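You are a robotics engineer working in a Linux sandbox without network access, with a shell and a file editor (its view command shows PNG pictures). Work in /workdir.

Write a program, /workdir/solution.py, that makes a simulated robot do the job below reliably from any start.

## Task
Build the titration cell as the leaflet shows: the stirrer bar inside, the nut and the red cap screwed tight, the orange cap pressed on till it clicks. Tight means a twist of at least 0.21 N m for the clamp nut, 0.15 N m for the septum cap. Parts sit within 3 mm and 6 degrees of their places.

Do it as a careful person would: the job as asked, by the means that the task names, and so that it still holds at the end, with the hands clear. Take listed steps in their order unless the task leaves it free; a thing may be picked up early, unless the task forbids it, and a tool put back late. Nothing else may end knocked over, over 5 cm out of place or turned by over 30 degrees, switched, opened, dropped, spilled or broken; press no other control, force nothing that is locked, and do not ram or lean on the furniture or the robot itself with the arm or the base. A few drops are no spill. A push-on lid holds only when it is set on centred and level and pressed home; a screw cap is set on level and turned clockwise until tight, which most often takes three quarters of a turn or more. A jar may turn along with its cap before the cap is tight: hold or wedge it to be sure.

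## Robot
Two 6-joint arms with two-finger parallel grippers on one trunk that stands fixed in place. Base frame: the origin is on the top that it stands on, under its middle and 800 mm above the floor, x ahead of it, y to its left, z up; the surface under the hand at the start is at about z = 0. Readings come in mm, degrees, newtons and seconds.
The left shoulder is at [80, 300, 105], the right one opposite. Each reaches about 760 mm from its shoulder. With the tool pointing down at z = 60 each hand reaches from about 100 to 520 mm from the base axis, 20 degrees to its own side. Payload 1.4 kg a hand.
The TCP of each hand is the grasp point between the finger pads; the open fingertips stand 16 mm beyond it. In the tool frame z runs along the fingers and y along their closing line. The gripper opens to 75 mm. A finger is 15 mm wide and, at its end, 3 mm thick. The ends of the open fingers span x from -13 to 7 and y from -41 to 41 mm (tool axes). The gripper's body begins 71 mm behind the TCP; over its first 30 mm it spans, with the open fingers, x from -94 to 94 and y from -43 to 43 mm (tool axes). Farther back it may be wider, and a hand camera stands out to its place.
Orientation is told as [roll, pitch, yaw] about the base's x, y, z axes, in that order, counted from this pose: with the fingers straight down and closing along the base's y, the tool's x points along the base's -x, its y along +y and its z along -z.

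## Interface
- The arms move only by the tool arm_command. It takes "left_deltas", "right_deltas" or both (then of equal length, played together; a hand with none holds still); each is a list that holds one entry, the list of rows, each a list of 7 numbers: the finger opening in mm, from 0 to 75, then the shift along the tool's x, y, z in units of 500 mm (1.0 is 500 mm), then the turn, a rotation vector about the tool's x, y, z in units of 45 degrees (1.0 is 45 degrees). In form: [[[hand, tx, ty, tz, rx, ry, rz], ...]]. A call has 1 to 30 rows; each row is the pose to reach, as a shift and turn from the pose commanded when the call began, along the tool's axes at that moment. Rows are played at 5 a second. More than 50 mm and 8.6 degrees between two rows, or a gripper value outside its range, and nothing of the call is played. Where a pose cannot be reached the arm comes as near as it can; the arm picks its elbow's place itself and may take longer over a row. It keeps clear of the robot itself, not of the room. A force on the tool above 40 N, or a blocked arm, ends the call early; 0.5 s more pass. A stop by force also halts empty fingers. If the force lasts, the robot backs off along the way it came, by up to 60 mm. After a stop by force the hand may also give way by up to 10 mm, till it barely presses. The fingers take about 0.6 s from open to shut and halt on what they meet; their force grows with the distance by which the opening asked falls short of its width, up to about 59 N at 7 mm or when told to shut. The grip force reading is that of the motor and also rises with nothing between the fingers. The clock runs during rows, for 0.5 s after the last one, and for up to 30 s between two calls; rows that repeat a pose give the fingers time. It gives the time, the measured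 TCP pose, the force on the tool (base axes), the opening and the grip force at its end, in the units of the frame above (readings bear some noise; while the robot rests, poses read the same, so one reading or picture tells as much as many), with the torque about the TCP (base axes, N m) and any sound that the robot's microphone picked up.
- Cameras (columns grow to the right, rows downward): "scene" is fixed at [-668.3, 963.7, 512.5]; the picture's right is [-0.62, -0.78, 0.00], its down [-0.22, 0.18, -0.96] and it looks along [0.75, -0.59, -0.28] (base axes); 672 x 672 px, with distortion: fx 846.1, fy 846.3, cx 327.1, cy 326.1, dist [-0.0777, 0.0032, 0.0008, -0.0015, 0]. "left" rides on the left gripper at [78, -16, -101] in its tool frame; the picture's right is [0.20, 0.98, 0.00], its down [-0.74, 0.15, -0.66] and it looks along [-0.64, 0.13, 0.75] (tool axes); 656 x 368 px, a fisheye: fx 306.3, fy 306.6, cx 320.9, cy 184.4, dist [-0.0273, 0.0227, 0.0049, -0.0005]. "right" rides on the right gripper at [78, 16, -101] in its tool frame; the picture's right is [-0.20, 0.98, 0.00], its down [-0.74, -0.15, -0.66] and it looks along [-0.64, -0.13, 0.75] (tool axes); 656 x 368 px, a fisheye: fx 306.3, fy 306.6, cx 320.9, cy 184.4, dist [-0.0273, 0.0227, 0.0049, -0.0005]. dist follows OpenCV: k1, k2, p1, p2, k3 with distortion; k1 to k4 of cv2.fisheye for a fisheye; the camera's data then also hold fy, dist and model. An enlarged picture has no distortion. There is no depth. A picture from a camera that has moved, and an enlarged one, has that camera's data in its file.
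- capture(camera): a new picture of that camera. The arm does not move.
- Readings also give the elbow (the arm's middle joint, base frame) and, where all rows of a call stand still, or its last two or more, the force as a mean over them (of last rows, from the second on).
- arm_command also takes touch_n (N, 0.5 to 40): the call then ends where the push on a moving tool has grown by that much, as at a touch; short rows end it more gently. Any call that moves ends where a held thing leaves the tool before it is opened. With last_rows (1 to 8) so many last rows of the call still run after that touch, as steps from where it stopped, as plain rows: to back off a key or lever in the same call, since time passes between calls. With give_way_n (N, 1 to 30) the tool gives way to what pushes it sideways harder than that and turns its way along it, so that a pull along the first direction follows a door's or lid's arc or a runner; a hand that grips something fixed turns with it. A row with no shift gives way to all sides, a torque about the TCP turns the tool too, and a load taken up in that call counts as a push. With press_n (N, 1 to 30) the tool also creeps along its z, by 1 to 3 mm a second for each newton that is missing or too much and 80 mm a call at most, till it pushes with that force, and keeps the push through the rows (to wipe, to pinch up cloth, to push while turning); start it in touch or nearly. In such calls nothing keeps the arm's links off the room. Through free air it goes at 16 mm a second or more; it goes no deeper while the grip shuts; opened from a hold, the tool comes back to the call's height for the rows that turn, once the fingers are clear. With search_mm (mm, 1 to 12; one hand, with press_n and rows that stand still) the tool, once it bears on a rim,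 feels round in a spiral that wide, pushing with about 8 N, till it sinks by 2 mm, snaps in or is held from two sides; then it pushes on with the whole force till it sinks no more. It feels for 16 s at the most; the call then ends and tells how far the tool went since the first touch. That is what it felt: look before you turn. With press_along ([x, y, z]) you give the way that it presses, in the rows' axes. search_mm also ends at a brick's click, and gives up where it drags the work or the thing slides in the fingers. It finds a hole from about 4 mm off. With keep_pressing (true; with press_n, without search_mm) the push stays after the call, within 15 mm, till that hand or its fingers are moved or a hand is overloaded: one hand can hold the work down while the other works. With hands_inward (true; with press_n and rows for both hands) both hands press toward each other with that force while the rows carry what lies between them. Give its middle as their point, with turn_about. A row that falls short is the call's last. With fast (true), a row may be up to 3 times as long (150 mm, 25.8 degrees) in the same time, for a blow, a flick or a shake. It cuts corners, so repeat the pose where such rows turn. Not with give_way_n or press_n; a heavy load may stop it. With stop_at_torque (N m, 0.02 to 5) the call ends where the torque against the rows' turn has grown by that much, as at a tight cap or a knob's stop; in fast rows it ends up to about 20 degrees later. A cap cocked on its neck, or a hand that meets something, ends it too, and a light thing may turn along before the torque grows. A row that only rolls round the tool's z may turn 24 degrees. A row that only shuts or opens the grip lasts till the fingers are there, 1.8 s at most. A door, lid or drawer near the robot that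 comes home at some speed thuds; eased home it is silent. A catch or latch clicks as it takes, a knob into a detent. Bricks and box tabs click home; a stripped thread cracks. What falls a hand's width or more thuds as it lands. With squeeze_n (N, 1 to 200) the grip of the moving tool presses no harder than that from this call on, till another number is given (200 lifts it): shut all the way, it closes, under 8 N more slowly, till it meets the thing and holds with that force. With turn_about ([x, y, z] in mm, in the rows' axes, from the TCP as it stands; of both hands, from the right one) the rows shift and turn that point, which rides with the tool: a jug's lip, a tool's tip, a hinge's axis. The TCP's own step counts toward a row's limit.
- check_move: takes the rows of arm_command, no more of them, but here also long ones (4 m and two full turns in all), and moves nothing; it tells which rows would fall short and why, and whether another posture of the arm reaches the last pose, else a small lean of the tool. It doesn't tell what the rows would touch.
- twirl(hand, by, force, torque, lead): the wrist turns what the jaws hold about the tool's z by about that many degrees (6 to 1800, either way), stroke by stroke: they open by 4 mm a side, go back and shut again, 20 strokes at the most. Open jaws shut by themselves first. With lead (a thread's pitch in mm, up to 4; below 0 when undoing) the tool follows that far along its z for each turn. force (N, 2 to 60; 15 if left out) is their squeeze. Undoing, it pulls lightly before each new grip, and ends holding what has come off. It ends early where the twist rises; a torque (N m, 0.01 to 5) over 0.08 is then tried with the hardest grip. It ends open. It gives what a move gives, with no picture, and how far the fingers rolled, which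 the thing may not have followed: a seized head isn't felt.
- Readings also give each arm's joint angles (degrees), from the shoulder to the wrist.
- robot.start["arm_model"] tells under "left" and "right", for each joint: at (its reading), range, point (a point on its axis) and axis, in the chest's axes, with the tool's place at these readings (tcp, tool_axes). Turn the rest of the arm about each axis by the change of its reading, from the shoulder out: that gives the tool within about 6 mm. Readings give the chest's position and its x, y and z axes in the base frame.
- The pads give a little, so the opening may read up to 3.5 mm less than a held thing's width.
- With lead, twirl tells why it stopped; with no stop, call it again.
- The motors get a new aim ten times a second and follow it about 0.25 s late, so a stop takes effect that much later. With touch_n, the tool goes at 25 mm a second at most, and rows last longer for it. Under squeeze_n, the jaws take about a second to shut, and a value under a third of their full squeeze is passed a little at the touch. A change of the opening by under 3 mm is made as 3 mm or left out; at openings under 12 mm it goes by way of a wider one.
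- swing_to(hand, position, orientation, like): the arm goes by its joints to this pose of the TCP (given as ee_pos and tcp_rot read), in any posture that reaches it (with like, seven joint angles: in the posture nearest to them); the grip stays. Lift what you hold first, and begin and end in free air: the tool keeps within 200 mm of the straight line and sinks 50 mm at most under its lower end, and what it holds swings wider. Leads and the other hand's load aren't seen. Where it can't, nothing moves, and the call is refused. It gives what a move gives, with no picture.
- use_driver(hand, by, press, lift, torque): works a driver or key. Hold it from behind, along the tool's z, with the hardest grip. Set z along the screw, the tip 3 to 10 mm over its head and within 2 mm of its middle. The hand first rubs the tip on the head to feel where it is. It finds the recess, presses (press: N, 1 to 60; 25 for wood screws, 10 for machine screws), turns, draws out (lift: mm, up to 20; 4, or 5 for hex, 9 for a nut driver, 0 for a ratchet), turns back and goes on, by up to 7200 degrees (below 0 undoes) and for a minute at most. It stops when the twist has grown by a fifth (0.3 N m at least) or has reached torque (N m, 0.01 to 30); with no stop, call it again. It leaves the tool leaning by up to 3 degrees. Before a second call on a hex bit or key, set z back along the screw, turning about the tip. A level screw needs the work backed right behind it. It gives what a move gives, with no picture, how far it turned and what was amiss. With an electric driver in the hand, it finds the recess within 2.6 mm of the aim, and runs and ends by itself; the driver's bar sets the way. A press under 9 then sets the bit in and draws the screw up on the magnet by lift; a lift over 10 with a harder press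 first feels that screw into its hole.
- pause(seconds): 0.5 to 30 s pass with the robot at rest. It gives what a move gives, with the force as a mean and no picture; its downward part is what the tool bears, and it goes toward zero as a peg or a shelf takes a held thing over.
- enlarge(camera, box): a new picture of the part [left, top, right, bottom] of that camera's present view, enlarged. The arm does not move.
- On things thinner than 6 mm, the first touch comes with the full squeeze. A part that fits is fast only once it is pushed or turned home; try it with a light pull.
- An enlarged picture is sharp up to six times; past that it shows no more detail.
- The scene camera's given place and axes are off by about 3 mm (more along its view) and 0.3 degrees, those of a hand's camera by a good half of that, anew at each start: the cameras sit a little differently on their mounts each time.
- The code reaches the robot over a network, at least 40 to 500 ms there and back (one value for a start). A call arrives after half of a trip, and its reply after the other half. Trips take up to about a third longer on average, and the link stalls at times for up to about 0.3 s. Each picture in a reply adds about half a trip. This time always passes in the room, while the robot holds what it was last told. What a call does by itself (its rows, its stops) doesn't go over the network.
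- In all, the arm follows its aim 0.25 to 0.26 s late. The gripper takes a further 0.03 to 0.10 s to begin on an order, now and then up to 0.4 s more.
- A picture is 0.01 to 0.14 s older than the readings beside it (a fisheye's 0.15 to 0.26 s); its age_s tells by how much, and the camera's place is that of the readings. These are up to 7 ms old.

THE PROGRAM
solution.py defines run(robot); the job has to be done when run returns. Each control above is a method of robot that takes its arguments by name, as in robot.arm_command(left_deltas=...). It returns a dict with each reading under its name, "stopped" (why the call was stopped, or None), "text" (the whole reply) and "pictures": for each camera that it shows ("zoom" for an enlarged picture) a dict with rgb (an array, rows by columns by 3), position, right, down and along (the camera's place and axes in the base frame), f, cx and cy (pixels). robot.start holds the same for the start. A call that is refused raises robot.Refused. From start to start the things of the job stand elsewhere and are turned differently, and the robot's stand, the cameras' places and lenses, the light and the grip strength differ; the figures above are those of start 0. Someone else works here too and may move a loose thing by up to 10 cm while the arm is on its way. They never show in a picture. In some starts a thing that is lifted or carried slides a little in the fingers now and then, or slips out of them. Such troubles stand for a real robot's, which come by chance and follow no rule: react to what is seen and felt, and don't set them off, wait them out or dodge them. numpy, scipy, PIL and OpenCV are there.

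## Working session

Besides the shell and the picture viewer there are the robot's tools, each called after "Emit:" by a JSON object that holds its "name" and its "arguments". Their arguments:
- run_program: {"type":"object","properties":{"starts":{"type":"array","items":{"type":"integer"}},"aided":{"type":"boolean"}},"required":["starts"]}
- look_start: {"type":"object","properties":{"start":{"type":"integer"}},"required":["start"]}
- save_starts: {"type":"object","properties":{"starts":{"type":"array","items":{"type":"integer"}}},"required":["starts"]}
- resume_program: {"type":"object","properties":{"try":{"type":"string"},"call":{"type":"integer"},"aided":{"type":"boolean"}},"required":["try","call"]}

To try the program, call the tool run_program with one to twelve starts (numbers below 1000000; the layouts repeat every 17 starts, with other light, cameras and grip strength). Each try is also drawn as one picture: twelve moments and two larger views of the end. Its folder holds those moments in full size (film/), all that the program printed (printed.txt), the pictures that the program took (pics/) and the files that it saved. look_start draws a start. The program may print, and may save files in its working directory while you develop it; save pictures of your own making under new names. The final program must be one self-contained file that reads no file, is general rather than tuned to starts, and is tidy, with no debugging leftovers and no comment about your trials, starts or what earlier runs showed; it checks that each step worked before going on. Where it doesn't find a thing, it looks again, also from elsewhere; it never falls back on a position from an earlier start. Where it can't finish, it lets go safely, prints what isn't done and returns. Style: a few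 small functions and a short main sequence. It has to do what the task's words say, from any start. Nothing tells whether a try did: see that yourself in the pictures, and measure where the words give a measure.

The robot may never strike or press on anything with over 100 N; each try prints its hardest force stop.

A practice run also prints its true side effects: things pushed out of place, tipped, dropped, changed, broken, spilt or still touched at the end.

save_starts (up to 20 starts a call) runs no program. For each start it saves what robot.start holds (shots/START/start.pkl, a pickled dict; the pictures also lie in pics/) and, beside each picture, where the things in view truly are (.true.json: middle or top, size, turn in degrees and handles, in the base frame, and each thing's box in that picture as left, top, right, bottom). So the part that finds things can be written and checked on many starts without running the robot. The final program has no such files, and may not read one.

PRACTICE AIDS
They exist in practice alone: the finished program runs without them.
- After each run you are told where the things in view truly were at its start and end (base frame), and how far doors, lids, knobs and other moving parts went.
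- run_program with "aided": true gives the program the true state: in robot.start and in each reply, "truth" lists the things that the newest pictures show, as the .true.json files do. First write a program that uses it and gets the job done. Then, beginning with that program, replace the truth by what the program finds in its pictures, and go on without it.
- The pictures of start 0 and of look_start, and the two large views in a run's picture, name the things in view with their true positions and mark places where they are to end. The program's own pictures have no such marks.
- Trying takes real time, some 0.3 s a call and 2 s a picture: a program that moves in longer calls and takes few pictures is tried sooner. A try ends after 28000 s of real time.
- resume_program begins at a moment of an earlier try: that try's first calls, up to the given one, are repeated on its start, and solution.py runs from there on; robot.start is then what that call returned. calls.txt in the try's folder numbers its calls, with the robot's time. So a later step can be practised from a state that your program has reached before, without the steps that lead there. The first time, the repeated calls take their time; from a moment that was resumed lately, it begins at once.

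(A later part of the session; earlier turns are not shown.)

View /workdir/shots/0/pics/000_scene.png

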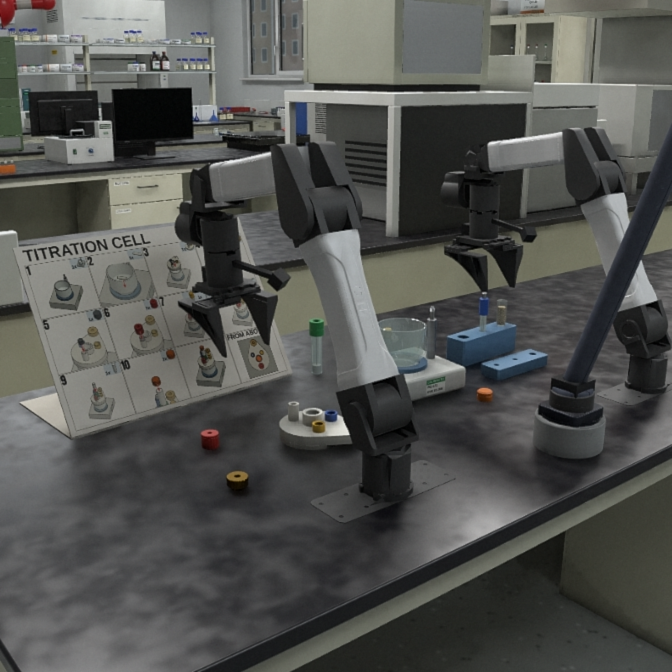

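```bash
cd /workdir; python3 -c "
import json,glob,pickle
import numpy as np, cv2
for s in range(17):
    t=json.load(open(f'shots/{s}/pics/000_scene.true.json'))
    d=pickle.load(open(f'shots/{s}/start.pkl','rb'))
    print('== start',s, 'scene cam',d['pictures']['scene']['position'],d['pictures']['scene']['along'],d['pictures']['scene']['f'], d['chest position'], d['left_ee_pos'])
    for th in t['things']:
        print('   %-28s'%th['name'],th['centre'],th['size'],th['yaw'],th['tilt'],th['foot_top_z'],{k:v for k,v in th.items() if k not in ('name','centre','size','yaw','tilt','foot_top_z','box')})
ims=[cv2.imread(f'shots/{s}/pics/000_scene.png') for s in range(17)]
for k in range(3):
    sub=ims[1+k*6:7+k*6]
    while len(sub)<6: sub.append(ims[0])
    cv2.imwrite(f'pics/m{k}.png',np.vstack([np.hstack(sub[:3]),np.hstack(sub[3:])]))
"
```

```text
== start 0 scene cam [-668.3  963.7  512.5] [ 0.7524 -0.594  -0.2846] 846.1 [0.1, 0.1, 105.2] [396.9, 295.6, 114.9]
   titration stand              [320.0, 26.0, 67.0] [140.0, 156.0, 134.0] 175.0 0 [0.0, 134.0] {}
   cell lid                     [239.0, 266.0, 24.0] [98.0, 130.0, 47.0] 118.0 0 [0.0, 47.0] {}
   septum                       [388.0, -332.0, 8.0] [15.0, 15.0, 16.0] -74.0 0 [0.0, 16.0] {}
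   yellow stopper               [517.0, -110.0, 16.0] [18.0, 18.0, 32.0] -107.0 0 [0.0, 32.0] {}
   blue indicator electrode     [352.0, -202.0, 65.0] [17.0, 17.0, 118.0] -87.0 0 [6.0, 124.0] {}
   green generator electrode    [468.0, 102.0, 49.0] [26.0, 26.0, 98.0] -169.0 0 [0.0, 98.0] {}
   drying tube                  [355.0, -258.0, 69.0] [19.0, 19.0, 63.0] -87.0 0 [37.0, 100.0] {}
   clamp nut                    [182.0, 448.0, 9.0] [28.0, 28.0, 17.0] 175.0 0 [0.0, 17.0] {}
   septum cap                   [315.0, 411.0, 11.0] [25.0, 25.0, 21.0] 129.0 0 [0.0, 21.0] {}
   drying tube cap              [196.0, -39.0, 8.0] [25.0, 25.0, 16.0] -54.0 0 [0.0, 16.0] {}
   electrode holder             [352.0, -202.0, 25.0] [157.0, 44.0, 50.0] -87.0 0 [0.0, 50.0] {}
   leaflet                      [565.0, 360.0, 133.0] [420.0, 193.0, 265.0] -86.0 0 [0.0, 265.0] {}
   stopper holder               [260.0, -190.0, 11.0] [137.0, 44.0, 21.0] -90.0 0 [0.0, 21.0] {}
== start 1 scene cam [102.8 702.1 838.4] [ 0.1499 -0.6648 -0.7318] 626.3 [-0.0, -0.1, 105.1] [398.1, 296.1, 118.7]
   titration stand              [173.0, -11.0, 67.0] [140.0, 156.0, 134.0] 117.0 0 [0.0, 134.0] {}
   cell lid                     [331.0, 177.0, 24.0] [98.0, 130.0, 47.0] -115.0 0 [0.0, 47.0] {}
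   stirrer bar                  [301.0, -155.0, 15.0] [8.0, 8.0, 30.0] -35.0 0 [0.0, 30.0] {}
   septum                       [438.0, -400.0, 8.0] [15.0, 15.0, 16.0] -64.0 0 [0.0, 16.0] {}
   yellow stopper               [545.0, -362.0, 16.0] [18.0, 18.0, 32.0] -105.0 0 [0.0, 32.0] {}
   blue indicator electrode     [391.0, -239.0, 65.0] [17.0, 17.0, 118.0] -75.0 0 [6.0, 124.0] {}
   green generator electrode    [519.0, -276.0, 49.0] [26.0, 26.0, 98.0] 161.0 0 [0.0, 98.0] {}
   drying tube                  [406.0, -293.0, 69.0] [19.0, 19.0, 63.0] -75.0 0 [37.0, 100.0] {}
   clamp nut                    [449.0, 243.0, 9.0] [28.0, 28.0, 17.0] -92.0 0 [0.0, 17.0] {}
   septum cap                   [280.0, 390.0, 11.0] [25.0, 25.0, 21.0] 50.0 0 [0.0, 21.0] {}
   drying tube cap              [291.0, 294.0, 8.0] [25.0, 25.0, 16.0] -4.0 0 [0.0, 16.0] {}
   electrode holder             [391.0, -239.0, 25.0] [157.0, 44.0, 50.0] -75.0 0 [0.0, 50.0] {}
   stopper holder               [260.0, -290.0, 11.0] [137.0, 44.0, 21.0] -90.0 0 [0.0, 21.0] {}
   leaflet                      [583.0, 218.0, 133.0] [420.0, 193.0, 265.0] -90.0 0 [0.0, 265.0] {}
== start 2 scene cam [-98.6  23.  627.5] [ 0.4548  0.1706 -0.8741] 345.6 [-0.0, 0.2, 104.9] [396.0, 295.9, 115.2]
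   titration stand              [340.0, 150.0, 67.0] [140.0, 156.0, 134.0] -90.0 0 [0.0, 134.0] {}
   cell lid                     [287.0, 553.0, 24.0] [98.0, 130.0, 47.0] -121.0 0 [0.0, 47.0] {}
   stirrer bar                  [447.0, 149.0, 15.0] [8.0, 8.0, 30.0] -32.0 0 [0.0, 30.0] {}
   septum                       [434.0, -2.0, 8.0] [15.0, 15.0, 16.0] 132.0 0 [0.0, 16.0] {}
   yellow stopper               [453.0, -150.0, 16.0] [18.0, 18.0, 32.0] -166.0 0 [0.0, 32.0] {}
   blue indicator electrode     [381.0, -110.0, 65.0] [17.0, 17.0, 118.0] -91.0 0 [6.0, 124.0] {}
   green generator electrode    [129.0, -179.0, 49.0] [26.0, 26.0, 98.0] -71.0 0 [0.0, 98.0] {}
   drying tube                  [380.0, -166.0, 69.0] [19.0, 19.0, 63.0] -91.0 0 [37.0, 100.0] {}
   clamp nut                    [222.0, 217.0, 9.0] [28.0, 28.0, 17.0] -77.0 0 [0.0, 17.0] {}
   septum cap                   [263.0, 299.0, 11.0] [25.0, 25.0, 21.0] -78.0 0 [0.0, 21.0] {}
   drying tube cap              [375.0, 41.0, 8.0] [25.0, 25.0, 16.0] -56.0 0 [0.0, 16.0] {}
   electrode holder             [381.0, -110.0, 25.0] [157.0, 44.0, 50.0] -91.0 0 [0.0, 50.0] {}
   leaflet                      [563.0, 464.0, 133.0] [420.0, 193.0, 265.0] -85.0 0 [0.0, 265.0] {}
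   stopper holder               [260.0, -90.0, 11.0] [137.0, 44.0, 21.0] -90.0 0 [0.0, 21.0] {}
== start 3 scene cam [ -682.1 -1021.3   481.3] [ 0.6217  0.7384 -0.2613] 704.7 [-0.0, -0.0, 105.2] [398.2, 296.0, 113.8]
   titration stand              [413.0, -133.0, 67.0] [140.0, 156.0, 134.0] 46.0 0 [0.0, 134.0] {}
   cell lid                     [164.0, -134.0, 24.0] [98.0, 130.0, 47.0] 110.0 0 [0.0, 47.0] {}
   stirrer bar                  [174.0, -418.0, 15.0] [8.0, 8.0, 30.0] -109.0 0 [0.0, 30.0] {}
   septum                       [170.0, -309.0, 8.0] [15.0, 15.0, 16.0] 16.0 0 [0.0, 16.0] {}
   yellow stopper               [262.0, -258.0, 16.0] [18.0, 18.0, 32.0] 120.0 0 [0.0, 32.0] {}
   blue indicator electrode     [355.0, -371.0, 65.0] [17.0, 17.0, 118.0] -105.0 0 [6.0, 124.0] {}
   green generator electrode    [362.0, 50.0, 49.0] [26.0, 26.0, 98.0] 25.0 0 [0.0, 98.0] {}
   drying tube                  [340.0, -425.0, 69.0] [19.0, 19.0, 63.0] -105.0 0 [37.0, 100.0] {}
   clamp nut                    [-1.0, 147.0, 9.0] [28.0, 28.0, 17.0] -30.0 0 [0.0, 17.0] {}
   septum cap                   [296.0, 45.0, 11.0] [25.0, 25.0, 21.0] -119.0 0 [0.0, 21.0] {}
   drying tube cap              [265.0, 229.0, 8.0] [25.0, 25.0, 16.0] 47.0 0 [0.0, 16.0] {}
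   leaflet                      [516.0, 239.0, 133.0] [420.0, 193.0, 265.0] -88.0 0 [0.0, 265.0] {}
   electrode holder             [355.0, -371.0, 25.0] [157.0, 44.0, 50.0] -105.0 0 [0.0, 50.0] {}
   stopper holder               [210.0, -340.0, 11.0] [137.0, 44.0, 21.0] -90.0 0 [0.0, 21.0] {}
== start 4 scene cam [ -885.8 -1117.7   570.4] [ 0.6815  0.6892 -0.2461] 846.1 [-0.0, -0.1, 105.1] [396.8, 296.1, 114.8]
   titration stand              [304.0, 15.0, 67.0] [140.0, 156.0, 134.0] 10.0 0 [0.0, 134.0] {}
   cell lid                     [376.0, 271.0, 24.0] [98.0, 130.0, 47.0] -25.0 0 [0.0, 47.0] {}
   septum                       [301.0, -192.0, 8.0] [15.0, 15.0, 16.0] 99.0 0 [0.0, 16.0] {}
   yellow stopper               [188.0, -255.0, 9.0] [18.0, 18.0, 32.0] 95.0 90 [-4.0, 21.0] {}
   blue indicator electrode     [367.0, -204.0, 65.0] [17.0, 17.0, 118.0] -83.0 0 [6.0, 124.0] {}
   green generator electrode    [507.0, -133.0, 49.0] [26.0, 26.0, 98.0] 115.0 0 [0.0, 98.0] {}
   drying tube                  [374.0, -260.0, 69.0] [19.0, 19.0, 63.0] -83.0 0 [37.0, 100.0] {}
   clamp nut                    [183.0, 175.0, 9.0] [28.0, 28.0, 17.0] -96.0 0 [0.0, 17.0] {}
   septum cap                   [299.0, 152.0, 11.0] [25.0, 25.0, 21.0] -164.0 0 [0.0, 21.0] {}
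   drying tube cap              [128.0, -45.0, 8.0] [25.0, 25.0, 16.0] 93.0 0 [0.0, 16.0] {}
   electrode holder             [367.0, -204.0, 25.0] [157.0, 44.0, 50.0] -83.0 0 [0.0, 50.0] {}
   leaflet                      [578.0, 368.0, 133.0] [420.0, 193.0, 265.0] -91.0 0 [0.0, 265.0] {}
   stopper holder               [250.0, -188.0, 11.0] [137.0, 44.0, 21.0] -82.0 0 [0.0, 21.0] {}
== start 5 scene cam [-122.3   96.2 1069.2] [ 0.349  -0.1433 -0.9261] 681.3 [0.2, -0.0, 105.1] [397.5, 295.3, 128.7]
   titration stand              [316.0, -57.0, 67.0] [140.0, 156.0, 134.0] -81.0 0 [0.0, 134.0] {}
   cell lid                     [263.0, 214.0, 24.0] [98.0, 130.0, 47.0] 179.0 0 [0.0, 47.0] {}
   stirrer bar                  [110.0, -176.0, 15.0] [8.0, 8.0, 30.0] 9.0 0 [0.0, 30.0] {}
   septum                       [160.0, -476.0, 8.0] [15.0, 15.0, 16.0] -97.0 0 [0.0, 16.0] {}
   yellow stopper               [129.0, -137.0, 16.0] [18.0, 18.0, 32.0] 117.0 0 [0.0, 32.0] {}
   blue indicator electrode     [399.0, -318.0, 65.0] [17.0, 17.0, 118.0] -73.0 0 [6.0, 124.0] {}
   green generator electrode    [214.0, -213.0, 49.0] [26.0, 26.0, 98.0] -78.0 0 [0.0, 98.0] {}
   drying tube                  [426.0, -366.0, 69.0] [19.0, 19.0, 63.0] -65.0 0 [37.0, 100.0] {}
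   clamp nut                    [63.0, -120.0, 9.0] [28.0, 28.0, 17.0] 79.0 0 [0.0, 17.0] {}
   septum cap                   [260.0, 59.0, 11.0] [25.0, 25.0, 21.0] 35.0 0 [0.0, 21.0] {}
   drying tube cap              [152.0, 205.0, 8.0] [25.0, 25.0, 16.0] -19.0 0 [0.0, 16.0] {}
   electrode holder             [400.0, -317.0, 25.0] [157.0, 44.0, 50.0] -62.0 0 [0.0, 50.0] {}
   stopper holder               [210.0, -340.0, 11.0] [137.0, 44.0, 21.0] -90.0 0 [0.0, 21.0] {}
   leaflet                      [532.0, 97.0, 133.0] [420.0, 193.0, 265.0] -90.0 0 [0.0, 265.0] {}
== start 6 scene cam [137.3 829.6 334.9] [ 0.173  -0.9561 -0.2367] 618.7 [-0.2, -0.2, 105.0] [395.5, 296.0, 114.9]
   titration stand              [353.0, -87.0, 67.0] [140.0, 156.0, 134.0] -166.0 0 [0.0, 134.0] {}
   cell lid                     [339.0, 112.0, 24.0] [98.0, 130.0, 47.0] -162.0 0 [0.0, 47.0] {}
   stirrer bar                  [187.0, -424.0, 15.0] [8.0, 8.0, 30.0] -121.0 0 [0.0, 30.0] {}
   septum                       [170.0, -372.0, 8.0] [15.0, 15.0, 16.0] 27.0 0 [0.0, 16.0] {}
   yellow stopper               [290.0, -260.0, 16.0] [18.0, 18.0, 32.0] 104.0 0 [0.0, 32.0] {}
   blue indicator electrode     [478.0, -353.0, 65.0] [17.0, 17.0, 118.0] -96.0 0 [6.0, 124.0] {}
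   green generator electrode    [311.0, -493.0, 49.0] [26.0, 26.0, 98.0] 23.0 0 [0.0, 98.0] {}
   drying tube                  [472.0, -409.0, 69.0] [19.0, 19.0, 63.0] -96.0 0 [37.0, 100.0] {}
   clamp nut                    [192.0, -93.0, 9.0] [28.0, 28.0, 17.0] -179.0 0 [0.0, 17.0] {}
   septum cap                   [437.0, 162.0, 11.0] [25.0, 25.0, 21.0] -22.0 0 [0.0, 21.0] {}
   drying tube cap              [195.0, 69.0, 8.0] [25.0, 25.0, 16.0] -97.0 0 [0.0, 16.0] {}
   leaflet                      [581.0, 155.0, 133.0] [420.0, 193.0, 265.0] -89.0 0 [0.0, 265.0] {}
   stopper holder               [260.0, -390.0, 11.0] [137.0, 44.0, 21.0] -90.0 0 [0.0, 21.0] {}
   electrode holder             [478.0, -353.0, 25.0] [157.0, 44.0, 50.0] -96.0 0 [0.0, 50.0] {}
== start 7 scene cam [-195.   876.8  460.7] [ 0.5357 -0.7647 -0.3581] 577.2 [0.1, 0.0, 105.0] [396.0, 296.3, 114.7]
   titration stand              [346.0, 80.0, 67.0] [140.0, 156.0, 134.0] -86.0 0 [0.0, 134.0] {}
   cell lid                     [356.0, 272.0, 24.0] [98.0, 130.0, 47.0] -92.0 0 [0.0, 47.0] {}
   septum                       [309.0, -330.0, 8.0] [15.0, 15.0, 16.0] -23.0 0 [0.0, 16.0] {}
   yellow stopper               [134.0, -157.0, 16.0] [18.0, 18.0, 32.0] 24.0 0 [0.0, 32.0] {}
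   blue indicator electrode     [489.0, -64.0, 65.0] [17.0, 17.0, 118.0] -89.0 0 [6.0, 124.0] {}
   green generator electrode    [232.0, -37.0, 49.0] [26.0, 26.0, 98.0] -76.0 0 [0.0, 98.0] {}
   drying tube                  [490.0, -120.0, 69.0] [19.0, 19.0, 63.0] -89.0 0 [37.0, 100.0] {}
   clamp nut                    [242.0, 242.0, 9.0] [28.0, 28.0, 17.0] -34.0 0 [0.0, 17.0] {}
   septum cap                   [419.0, 368.0, 11.0] [25.0, 25.0, 21.0] 90.0 0 [0.0, 21.0] {}
   drying tube cap              [323.0, 434.0, 8.0] [25.0, 25.0, 16.0] 144.0 0 [0.0, 16.0] {}
   leaflet                      [572.0, 343.0, 133.0] [420.0, 193.0, 265.0] -90.0 0 [0.0, 265.0] {}
   stopper holder               [260.0, -190.0, 11.0] [137.0, 44.0, 21.0] -90.0 0 [0.0, 21.0] {}
   electrode holder             [489.0, -64.0, 25.0] [157.0, 44.0, 50.0] -89.0 0 [0.0, 50.0] {}
== start 8 scene cam [-455.4  708.5  411.1] [ 0.7046 -0.6644 -0.2493] 544.0 [-0.1, 0.1, 104.8] [394.8, 295.8, 115.9]
   titration stand              [366.0, -28.0, 67.0] [140.0, 156.0, 134.0] 168.0 0 [0.0, 134.0] {}
   cell lid                     [197.0, 175.0, 24.0] [98.0, 130.0, 47.0] 87.0 0 [0.0, 47.0] {}
   stirrer bar                  [434.0, -293.0, 15.0] [8.0, 8.0, 30.0] -32.0 0 [0.0, 30.0] {}
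   yellow stopper               [185.0, -189.0, 16.0] [18.0, 18.0, 32.0] 117.0 0 [0.0, 32.0] {}
   blue indicator electrode     [345.0, -240.0, 65.0] [17.0, 17.0, 118.0] -96.0 0 [6.0, 124.0] {}
   green generator electrode    [141.0, -197.0, 49.0] [26.0, 26.0, 98.0] 101.0 0 [0.0, 98.0] {}
   drying tube                  [339.0, -295.0, 69.0] [19.0, 19.0, 63.0] -96.0 0 [37.0, 100.0] {}
   clamp nut                    [392.0, 331.0, 9.0] [28.0, 28.0, 17.0] -4.0 0 [0.0, 17.0] {}
   septum cap                   [321.0, 367.0, 11.0] [25.0, 25.0, 21.0] 38.0 0 [0.0, 21.0] {}
   drying tube cap              [217.0, -40.0, 8.0] [25.0, 25.0, 16.0] -100.0 0 [0.0, 16.0] {}
   electrode holder             [345.0, -240.0, 25.0] [157.0, 44.0, 50.0] -96.0 0 [0.0, 50.0] {}
   leaflet                      [570.0, 264.0, 133.0] [420.0, 193.0, 265.0] -92.0 0 [0.0, 265.0] {}
   stopper holder               [260.0, -290.0, 11.0] [137.0, 44.0, 21.0] -90.0 0 [0.0, 21.0] {}
== start 9 scene cam [-90.7  -8.8 632. ] [ 0.538  -0.0681 -0.8402] 377.9 [0.0, -0.2, 105.1] [397.1, 295.8, 114.7]
   titration stand              [340.0, -150.0, 67.0] [140.0, 156.0, 134.0] -90.0 0 [0.0, 134.0] {}
   cell lid                     [113.0, -129.0, 24.0] [98.0, 130.0, 47.0] -155.0 0 [0.0, 47.0] {}
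   stirrer bar                  [343.0, -246.0, 15.0] [8.0, 8.0, 30.0] 35.0 0 [0.0, 30.0] {}
   septum                       [297.0, -313.0, 8.0] [15.0, 15.0, 16.0] -13.0 0 [0.0, 16.0] {}
   yellow stopper               [377.0, -460.0, 16.0] [18.0, 18.0, 32.0] 8.0 0 [0.0, 32.0] {}
   blue indicator electrode     [474.0, -285.0, 65.0] [17.0, 17.0, 118.0] -99.0 0 [6.0, 124.0] {}
   green generator electrode    [467.0, -153.0, 49.0] [26.0, 26.0, 98.0] -96.0 0 [0.0, 98.0] {}
   drying tube                  [465.0, -341.0, 69.0] [19.0, 19.0, 63.0] -99.0 0 [37.0, 100.0] {}
   clamp nut                    [568.0, -96.0, 9.0] [28.0, 28.0, 17.0] -27.0 0 [0.0, 17.0] {}
   septum cap                   [329.0, 254.0, 11.0] [25.0, 25.0, 21.0] -113.0 0 [0.0, 21.0] {}
   drying tube cap              [197.0, -341.0, 8.0] [25.0, 25.0, 16.0] -161.0 0 [0.0, 16.0] {}
   electrode holder             [473.0, -285.0, 25.0] [157.0, 44.0, 50.0] -99.0 0 [0.0, 50.0] {}
   stopper holder               [260.0, -390.0, 11.0] [137.0, 44.0, 21.0] -90.0 0 [0.0, 21.0] {}
   leaflet                      [582.0, 167.0, 133.0] [420.0, 193.0, 265.0] -89.0 0 [0.0, 265.0] {}
== start 10 scene cam [-261.8 -753.6  408.8] [ 0.4835  0.8121 -0.3265] 596.8 [0.0, 0.1, 104.9] [397.1, 295.4, 116.2]
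   titration stand              [373.0, -35.0, 67.0] [140.0, 156.0, 134.0] -29.0 0 [0.0, 134.0] {}
   cell lid                     [241.0, 205.0, 24.0] [98.0, 130.0, 47.0] -33.0 0 [0.0, 47.0] {}
   stirrer bar                  [102.0, 103.0, 15.0] [8.0, 8.0, 30.0] -40.0 0 [0.0, 30.0] {}
   septum                       [149.0, -310.0, 8.0] [15.0, 15.0, 16.0] -60.0 0 [0.0, 16.0] {}
   yellow stopper               [193.0, -70.0, 16.0] [18.0, 18.0, 32.0] 118.0 0 [0.0, 32.0] {}
   blue indicator electrode     [318.0, -258.0, 65.0] [17.0, 17.0, 118.0] -104.0 0 [6.0, 124.0] {}
   green generator electrode    [142.0, 71.0, 49.0] [26.0, 26.0, 98.0] 34.0 0 [0.0, 98.0] {}
   drying tube                  [304.0, -312.0, 69.0] [19.0, 19.0, 63.0] -104.0 0 [37.0, 100.0] {}
   clamp nut                    [232.0, 34.0, 9.0] [28.0, 28.0, 17.0] 162.0 0 [0.0, 17.0] {}
   septum cap                   [276.0, 374.0, 11.0] [25.0, 25.0, 21.0] 14.0 0 [0.0, 21.0] {}
   drying tube cap              [234.0, 90.0, 8.0] [25.0, 25.0, 16.0] -132.0 0 [0.0, 16.0] {}
   electrode holder             [318.0, -258.0, 25.0] [157.0, 44.0, 50.0] -104.0 0 [0.0, 50.0] {}
   leaflet                      [533.0, 329.0, 133.0] [420.0, 193.0, 265.0] -90.0 0 [0.0, 265.0] {}
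   stopper holder               [210.0, -240.0, 11.0] [137.0, 44.0, 21.0] -90.0 0 [0.0, 21.0] {}
== start 11 scene cam [-557.2  978.   473.9] [ 0.6405 -0.7319 -0.2326] 846.1 [-0.0, -0.1, 105.0] [396.5, 296.1, 116.4]
   titration stand              [194.0, -93.0, 67.0] [140.0, 156.0, 134.0] -78.0 0 [0.0, 134.0] {}
   cell lid                     [135.0, 100.0, 24.0] [98.0, 130.0, 47.0] 6.0 0 [0.0, 47.0] {}
   stirrer bar                  [357.0, -451.0, 15.0] [8.0, 8.0, 30.0] 150.0 0 [0.0, 30.0] {}
   septum                       [299.0, -494.0, 8.0] [15.0, 15.0, 16.0] 65.0 0 [0.0, 16.0] {}
   yellow stopper               [352.0, -90.0, 16.0] [18.0, 18.0, 32.0] 129.0 0 [0.0, 32.0] {}
   blue indicator electrode     [406.0, -329.0, 65.0] [17.0, 17.0, 118.0] -84.0 0 [6.0, 124.0] {}
   green generator electrode    [333.0, 9.0, 49.0] [26.0, 26.0, 98.0] -91.0 0 [0.0, 98.0] {}
   drying tube                  [412.0, -384.0, 69.0] [19.0, 19.0, 63.0] -84.0 0 [37.0, 100.0] {}
   clamp nut                    [284.0, 76.0, 9.0] [28.0, 28.0, 17.0] -75.0 0 [0.0, 17.0] {}
   septum cap                   [398.0, -144.0, 11.0] [25.0, 25.0, 21.0] -2.0 0 [0.0, 21.0] {}
   drying tube cap              [345.0, -171.0, 8.0] [25.0, 25.0, 16.0] 96.0 0 [0.0, 16.0] {}
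   leaflet                      [508.0, 224.0, 133.0] [420.0, 193.0, 265.0] -88.0 0 [0.0, 265.0] {}
   stopper holder               [210.0, -340.0, 11.0] [137.0, 44.0, 21.0] -90.0 0 [0.0, 21.0] {}
   electrode holder             [406.0, -329.0, 25.0] [157.0, 44.0, 50.0] -84.0 0 [0.0, 50.0] {}
== start 12 scene cam [  41.3  125.3 1080.7] [ 0.2544  0.0067 -0.9671] 599.0 [-0.1, -0.1, 105.1] [394.1, 295.7, 115.5]
   titration stand              [286.0, 29.0, 67.0] [140.0, 156.0, 134.0] -44.0 0 [0.0, 134.0] {}
   cell lid                     [318.0, 304.0, 24.0] [98.0, 130.0, 47.0] 124.0 0 [0.0, 47.0] {}
   stirrer bar                  [461.0, -25.0, 15.0] [8.0, 8.0, 30.0] -77.0 0 [0.0, 30.0] {}
   septum                       [320.0, -211.0, 8.0] [15.0, 15.0, 16.0] 17.0 0 [0.0, 16.0] {}
   yellow stopper               [511.0, -164.0, 16.0] [18.0, 18.0, 32.0] 140.0 0 [0.0, 32.0] {}
   blue indicator electrode     [372.0, -182.0, 65.0] [17.0, 17.0, 118.0] -87.0 0 [6.0, 124.0] {}
   green generator electrode    [457.0, -276.0, 49.0] [26.0, 26.0, 98.0] 105.0 0 [0.0, 98.0] {}
   drying tube                  [375.0, -238.0, 69.0] [19.0, 19.0, 63.0] -87.0 0 [37.0, 100.0] {}
   clamp nut                    [435.0, 300.0, 9.0] [28.0, 28.0, 17.0] 108.0 0 [0.0, 17.0] {}
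   septum cap                   [131.0, 81.0, 11.0] [25.0, 25.0, 21.0] 111.0 0 [0.0, 21.0] {}
   drying tube cap              [448.0, -87.0, 8.0] [25.0, 25.0, 16.0] 14.0 0 [0.0, 16.0] {}
   electrode holder             [372.0, -182.0, 25.0] [157.0, 44.0, 50.0] -87.0 0 [0.0, 50.0] {}
   leaflet                      [579.0, 350.0, 133.0] [420.0, 193.0, 265.0] -90.0 0 [0.0, 265.0] {}
   stopper holder               [260.0, -190.0, 11.0] [137.0, 44.0, 21.0] -90.0 0 [0.0, 21.0] {}
== start 13 scene cam [-343.4 -816.1 1177.2] [ 0.4634  0.4723 -0.7498] 846.1 [-0.0, 0.1, 105.1] [398.6, 295.7, 108.3]
   titration stand              [327.0, -81.0, 67.0] [140.0, 156.0, 134.0] -19.0 0 [0.0, 134.0] {}
   cell lid                     [152.0, 135.0, 24.0] [98.0, 130.0, 47.0] 50.0 0 [0.0, 47.0] {}
   stirrer bar                  [296.0, -345.0, 15.0] [8.0, 8.0, 30.0] -105.0 0 [0.0, 30.0] {}
   septum                       [299.0, -290.0, 8.0] [15.0, 15.0, 16.0] 36.0 0 [0.0, 16.0] {}
   yellow stopper               [517.0, -480.0, 16.0] [18.0, 18.0, 32.0] 116.0 0 [0.0, 32.0] {}
   blue indicator electrode     [468.0, -358.0, 65.0] [17.0, 17.0, 118.0] -67.0 0 [6.0, 124.0] {}
   green generator electrode    [123.0, -171.0, 49.0] [26.0, 26.0, 98.0] -58.0 0 [0.0, 98.0] {}
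   drying tube                  [490.0, -409.0, 69.0] [19.0, 19.0, 63.0] -67.0 0 [37.0, 100.0] {}
   clamp nut                    [392.0, 67.0, 9.0] [28.0, 28.0, 17.0] 37.0 0 [0.0, 17.0] {}
   septum cap                   [289.0, 51.0, 11.0] [25.0, 25.0, 21.0] -93.0 0 [0.0, 21.0] {}
   drying tube cap              [355.0, -285.0, 8.0] [25.0, 25.0, 16.0] -78.0 0 [0.0, 16.0] {}
   stopper holder               [260.0, -390.0, 11.0] [137.0, 44.0, 21.0] -90.0 0 [0.0, 21.0] {}
   leaflet                      [569.0, 121.0, 133.0] [420.0, 193.0, 265.0] -90.0 0 [0.0, 265.0] {}
   electrode holder             [468.0, -358.0, 25.0] [157.0, 44.0, 50.0] -67.0 0 [0.0, 50.0] {}
== start 14 scene cam [-175.2  264.9 1425.5] [ 0.3614 -0.0535 -0.9309] 712.0 [0.2, 0.1, 105.1] [396.8, 296.0, 118.4]
   titration stand              [437.0, 98.0, 67.0] [140.0, 156.0, 134.0] 87.0 0 [0.0, 134.0] {}
   cell lid                     [220.0, 379.0, 24.0] [98.0, 130.0, 47.0] 22.0 0 [0.0, 47.0] {}
   stirrer bar                  [307.0, -114.0, 15.0] [8.0, 8.0, 30.0] 164.0 0 [0.0, 30.0] {}
   septum                       [460.0, -73.0, 8.0] [15.0, 15.0, 16.0] 22.0 0 [0.0, 16.0] {}
   yellow stopper               [378.0, -190.0, 16.0] [18.0, 18.0, 32.0] 9.0 0 [0.0, 32.0] {}
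   blue indicator electrode     [386.0, -74.0, 65.0] [17.0, 17.0, 118.0] -102.0 0 [6.0, 124.0] {}
   green generator electrode    [326.0, -207.0, 49.0] [26.0, 26.0, 98.0] -21.0 0 [0.0, 98.0] {}
   drying tube                  [374.0, -129.0, 69.0] [19.0, 19.0, 63.0] -102.0 0 [37.0, 100.0] {}
   clamp nut                    [367.0, 435.0, 9.0] [28.0, 28.0, 17.0] 111.0 0 [0.0, 17.0] {}
   septum cap                   [370.0, 232.0, 11.0] [25.0, 25.0, 21.0] -39.0 0 [0.0, 21.0] {}
   drying tube cap              [285.0, 94.0, 8.0] [25.0, 25.0, 16.0] -75.0 0 [0.0, 16.0] {}
   leaflet                      [542.0, 485.0, 133.0] [420.0, 193.0, 265.0] -95.0 0 [0.0, 265.0] {}
   electrode holder             [386.0, -74.0, 25.0] [157.0, 44.0, 50.0] -102.0 0 [0.0, 50.0] {}
   stopper holder               [260.0, -90.0, 11.0] [137.0, 44.0, 21.0] -90.0 0 [0.0, 21.0] {}
== start 15 scene cam [   2.6   80.4 1073.9] [ 0.2404 -0.1335 -0.9614] 651.2 [0.1, 0.0, 104.9] [397.1, 295.9, 115.9]
   titration stand              [233.0, -198.0, 67.0] [140.0, 156.0, 134.0] -84.0 0 [0.0, 134.0] {}
   cell lid                     [197.0, -12.0, 24.0] [98.0, 130.0, 47.0] -51.0 0 [0.0, 47.0] {}
   stirrer bar                  [319.0, -327.0, 15.0] [8.0, 8.0, 30.0] -105.0 0 [0.0, 30.0] {}
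   septum                       [469.0, -361.0, 8.0] [15.0, 15.0, 16.0] -158.0 0 [0.0, 16.0] {}
   yellow stopper               [200.0, -496.0, 16.0] [18.0, 18.0, 32.0] 152.0 0 [0.0, 32.0] {}
   blue indicator electrode     [436.0, -254.0, 65.0] [17.0, 17.0, 118.0] -107.0 0 [6.0, 124.0] {}
   green generator electrode    [440.0, -115.0, 49.0] [26.0, 26.0, 98.0] -29.0 0 [0.0, 98.0] {}
   drying tube                  [419.0, -307.0, 69.0] [19.0, 19.0, 63.0] -107.0 0 [37.0, 100.0] {}
   clamp nut                    [253.0, 121.0, 9.0] [28.0, 28.0, 17.0] 35.0 0 [0.0, 17.0] {}
   septum cap                   [379.0, 189.0, 11.0] [25.0, 25.0, 21.0] -142.0 0 [0.0, 21.0] {}
   drying tube cap              [78.0, 95.0, 8.0] [25.0, 25.0, 16.0] 159.0 0 [0.0, 16.0] {}
   electrode holder             [436.0, -254.0, 25.0] [157.0, 44.0, 50.0] -107.0 0 [0.0, 50.0] {}
   leaflet                      [516.0, 176.0, 133.0] [420.0, 193.0, 265.0] -88.0 0 [0.0, 265.0] {}
   stopper holder               [260.0, -390.0, 11.0] [137.0, 44.0, 21.0] -90.0 0 [0.0, 21.0] {}
== start 16 scene cam [-284.7 1312.4  425.3] [ 0.3946 -0.8886 -0.2337] 761.8 [0.1, 0.1, 105.0] [396.2, 295.9, 124.4]
   titration stand              [291.0, 29.0, 67.0] [140.0, 156.0, 134.0] -83.0 0 [0.0, 134.0] {}
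   cell lid                     [138.0, 447.0, 24.0] [98.0, 130.0, 47.0] 47.0 0 [0.0, 47.0] {}
   stirrer bar                  [412.0, -124.0, 15.0] [8.0, 8.0, 30.0] -92.0 0 [0.0, 30.0] {}
   septum                       [442.0, -31.0, 8.0] [15.0, 15.0, 16.0] -141.0 0 [0.0, 16.0] {}
   yellow stopper               [414.0, -362.0, 16.0] [18.0, 18.0, 32.0] 128.0 0 [0.0, 32.0] {}
   blue indicator electrode     [468.0, -190.0, 65.0] [17.0, 17.0, 118.0] -101.0 0 [6.0, 124.0] {}
   green generator electrode    [121.0, -184.0, 49.0] [26.0, 26.0, 98.0] -155.0 0 [0.0, 98.0] {}
   drying tube                  [457.0, -245.0, 69.0] [19.0, 19.0, 63.0] -101.0 0 [37.0, 100.0] {}
   clamp nut                    [318.0, 158.0, 9.0] [28.0, 28.0, 17.0] -3.0 0 [0.0, 17.0] {}
   septum cap                   [340.0, 387.0, 11.0] [25.0, 25.0, 21.0] -144.0 0 [0.0, 21.0] {}
   drying tube cap              [285.0, 345.0, 8.0] [25.0, 25.0, 16.0] -146.0 0 [0.0, 16.0] {}
   electrode holder             [468.0, -190.0, 25.0] [157.0, 44.0, 50.0] -101.0 0 [0.0, 50.0] {}
   leaflet                      [583.0, 323.0, 133.0] [420.0, 193.0, 265.0] -90.0 0 [0.0, 265.0] {}
   stopper holder               [260.0, -190.0, 11.0] [137.0, 44.0, 21.0] -90.0 0 [0.0, 21.0] {}
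```

View /workdir/pics/m0.png

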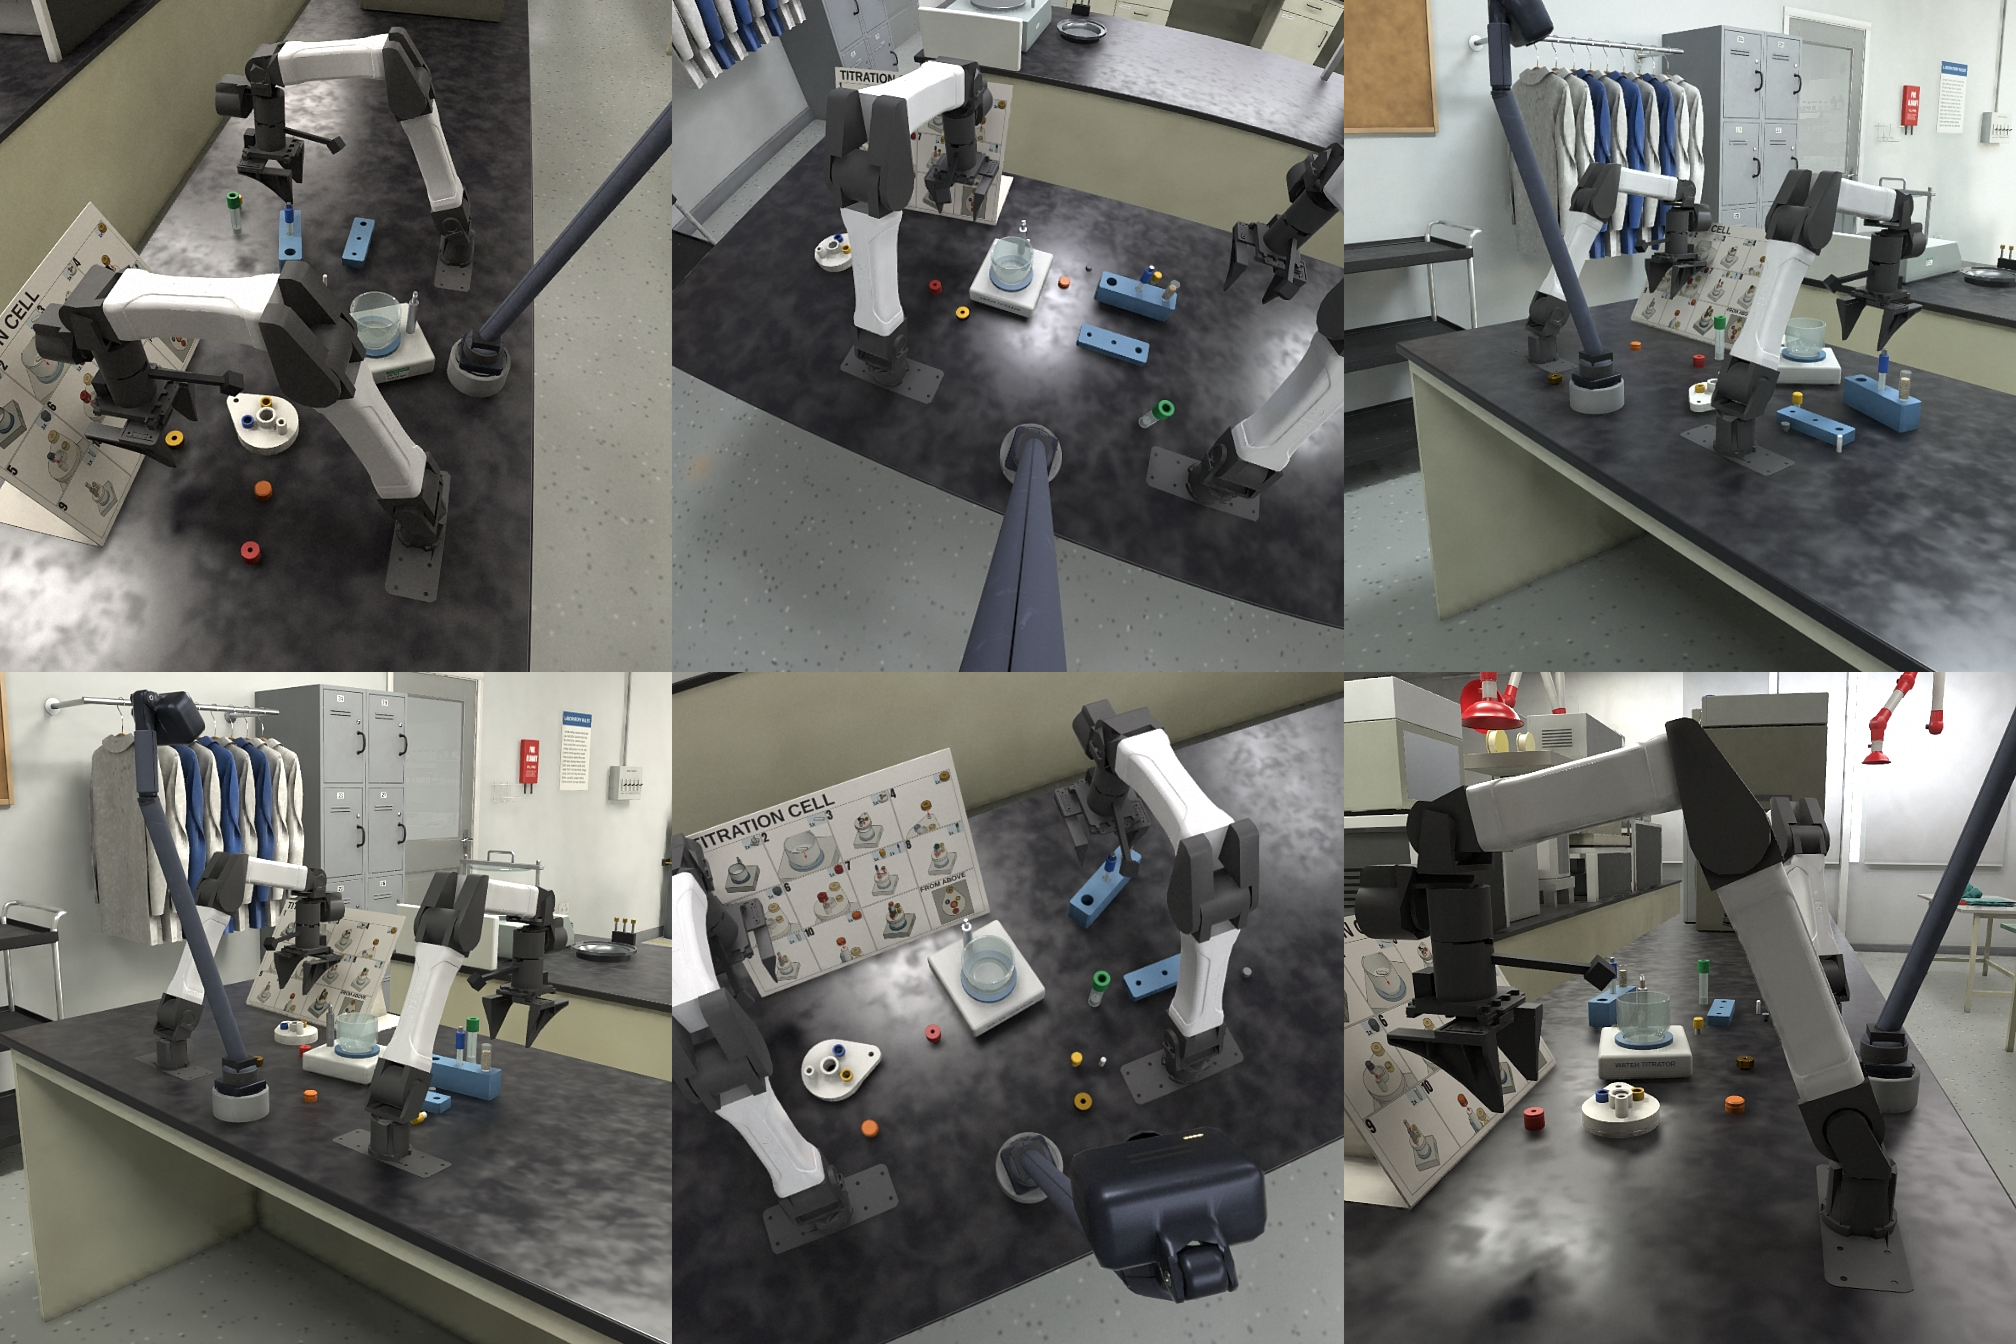

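```bash
cd /workdir; cat > solution.py <<'EOF'
import numpy as np, cv2
def save(name,p):
    cv2.imwrite(name,cv2.cvtColor(p['rgb'],cv2.COLOR_RGB2BGR))
def run(robot):
    r=robot.swing_to(hand='left',position=[150,520,200],orientation=[0,0,60])
    print(r['text'])
    r=robot.swing_to(hand='left',position=[-150,560,200],orientation=[0,0,120])
    print(r['text'])
    r=robot.capture(camera='scene')
    print(r['text'])
    r=robot.enlarge(camera='scene',box=[10,210,300,445])
    print(r['text'], {k:v for k,v in r['pictures']['zoom'].items() if k!='rgb'}, r['pictures']['zoom']['rgb'].shape)
    for b in ([15,240,155,380],[130,220,270,360],[40,310,180,450],[160,280,300,420]):
        r=robot.enlarge(camera='scene',box=b)
    r=robot.enlarge(camera='scene',box=[270,370,380,480])
    r=robot.enlarge(camera='scene',box=[365,295,475,405])
    r=robot.enlarge(camera='scene',box=[440,285,550,395])
    r=robot.enlarge(camera='scene',box=[180,410,270,500])
    r=robot.enlarge(camera='right',box=[310,0,460,100])
    print(r['text'], {k:v for k,v in r['pictures']['zoom'].items() if k!='rgb'}, r['pictures']['zoom']['rgb'].shape)
    r=robot.arm_command(right_deltas=[[[75,0,0,-0.02,0,0,0]]])
    print(r['text'], r['pictures'].keys(), r.keys())
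EOF
```

```text
(no output)
```

Emit:
{"name": "run_program", "arguments": {"starts": [0], "aided": true}}

```text
start 0: the program crashed; ended at 0 s after 1 calls; force stops 0; side effects: none; picture: runs/002_start0/film.png
truly, at the start (base frame, mm): titration stand middle [320.0, 26.0, 67.0], turned 175.0 degrees; cell lid middle [239.0, 266.0, 24.0], turned 118.0 degrees; septum middle [388.0, -332.0, 8.0], turned -74.0 degrees; yellow stopper middle [517.0, -110.0, 16.0], turned -107.0 degrees; blue indicator electrode middle [352.0, -202.0, 65.0], turned -87.0 degrees; green generator electrode middle [468.0, 102.0, 49.0], turned -169.0 degrees; drying tube middle [355.0, -258.0, 69.0], turned -87.0 degrees; clamp nut middle [182.0, 448.0, 9.0], turned 175.0 degrees; septum cap middle [315.0, 411.0, 11.0], turned 129.0 degrees; drying tube cap middle [196.0, -39.0, 8.0], turned -54.0 degrees; electrode holder middle [352.0, -202.0, 25.0], turned -87.0 degrees; leaflet middle [565.0, 360.0, 133.0], turned -86.0 degrees; stopper holder middle [260.0, -190.0, 11.0], turned -90.0 degrees
truly, at the end (base frame, mm): titration stand middle [320.0, 26.0, 67.0], turned 175.0 degrees; cell lid middle [239.0, 266.0, 24.0], turned 118.0 degrees; septum middle [388.0, -332.0, 8.0], turned -74.0 degrees; yellow stopper middle [517.0, -110.0, 16.0], turned -107.0 degrees; blue indicator electrode middle [352.0, -202.0, 65.0], turned -87.0 degrees; green generator electrode middle [468.0, 102.0, 49.0], turned -169.0 degrees; drying tube middle [355.0, -258.0, 69.0], turned -87.0 degrees; clamp nut middle [182.0, 448.0, 9.0], turned 175.0 degrees; septum cap middle [315.0, 411.0, 11.0], turned 129.0 degrees; drying tube cap middle [196.0, -39.0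, 8.0], turned -54.0 degrees; electrode holder middle [352.0, -202.0, 25.0], turned -87.0 degrees; leaflet middle [565.0, 360.0, 133.0], turned -86.0 degrees; stopper holder middle [260.0, -190.0, 11.0], turned -90.0 degrees
Traceback (most recent call last):
  File "solution.py", line 5, in run
    r=robot.swing_to(hand='left',position=[150,520,200],orientation=[0,0,60])
Refused: it found no way there; nothing moved
```

```bash
cd /workdir; mkdir -p dev; cat > dev/base.py <<'EOF'
import numpy as np, cv2, json, pickle
from scipy.spatial.transform import Rotation as Rot
R0=np.diag([-1.,1.,-1.])
def rpy2R(r): return Rot.from_euler('xyz',r,degrees=True).as_matrix()@R0
def R2rpy(R): return Rot.from_matrix(R@R0).as_euler('xyz',degrees=True)
def rv(v): return Rot.from_rotvec(np.radians(v)).as_matrix()
def logR(R): return np.degrees(Rot.from_matrix(R).as_rotvec())
class Ex:
    """exploration helper: keeps the commanded pose"""
    def __init__(s,robot):
        s.r=robot; s.last=robot.start
        s.p={h:np.array(robot.start[h+'_ee_pos']) for h in('left','right')}
        s.R={h:rpy2R(robot.start[h+'_tcp_rot']) for h in('left','right')}
        s.g={h:75 for h in('left','right')}
    def go(s,h,p,R=None,g=None,step=40,hold=0,**kw):
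        p=np.array(p,float); R=s.R[h] if R is None else R
        if g is not None: s.g[h]=g
        w=logR(s.R[h].T@R); d=p-s.p[h]
        n=int(max(1,np.ceil(np.linalg.norm(d)/step),np.ceil(np.linalg.norm(w)/8)))
        rows=[[s.g[h],*(s.R[h].T@d*k/n/500),*(w*k/n/45)] for k in range(1,n+1)]
        rows+= [rows[-1]]*hold
        s.last=s.r.arm_command(**{h+'_deltas':[rows]},**kw)
        s.p[h]=p; s.R[h]=R
        return s.last
    def show(s,h,tag=''):
        l=s.last
        print(tag,'t',l['clock'],'cmd',s.p[h].round(1),R2rpy(s.R[h]).round(1),'read',l[h+'_ee_pos'],l[h+'_tcp_rot'],'F',l[h+'_wrist_force'],'T',l[h+'_torque'],'g',l[h+'_opening'],l[h+'_finger_force'],'q',l[h+'_joint angles'],l['stopped'])
EOF
cat dev/base.py > solution.py; cat >> solution.py <<'EOF'
def run(robot):
    e=Ex(robot)
    r=e.go('left',[300,500,150],rpy2R([0,0,40])); print(r['text'],r['pictures'].keys())
    e.go('left',[50,600,150],rpy2R([0,0,90])); e.show('left')
    e.go('left',[-200,420,150],rpy2R([0,0,140])); e.show('left')
    r=robot.capture(camera='scene')
    print(r['text'])
    r=robot.enlarge(camera='scene',box=[10,210,300,445])
    print(r['text'], {k:v for k,v in r['pictures']['zoom'].items() if k!='rgb'}, r['pictures']['zoom']['rgb'].shape)
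    for b in ([15,240,155,380],[130,220,270,360],[40,310,180,450],[160,280,300,420]):
        r=robot.enlarge(camera='scene',box=b)
    r=robot.enlarge(camera='scene',box=[270,370,380,480])
    r=robot.enlarge(camera='scene',box=[365,295,475,405])
    r=robot.enlarge(camera='scene',box=[440,285,550,395])
    r=robot.enlarge(camera='scene',box=[180,410,270,500])
    r=robot.enlarge(camera='right',box=[310,0,460,100])
    print(r['text'], {k:v for k,v in r['pictures']['zoom'].items() if k!='rgb'}, r['pictures']['zoom']['rgb'].shape)
    print(r['truth'])
EOF
```

```text
(no output)
```

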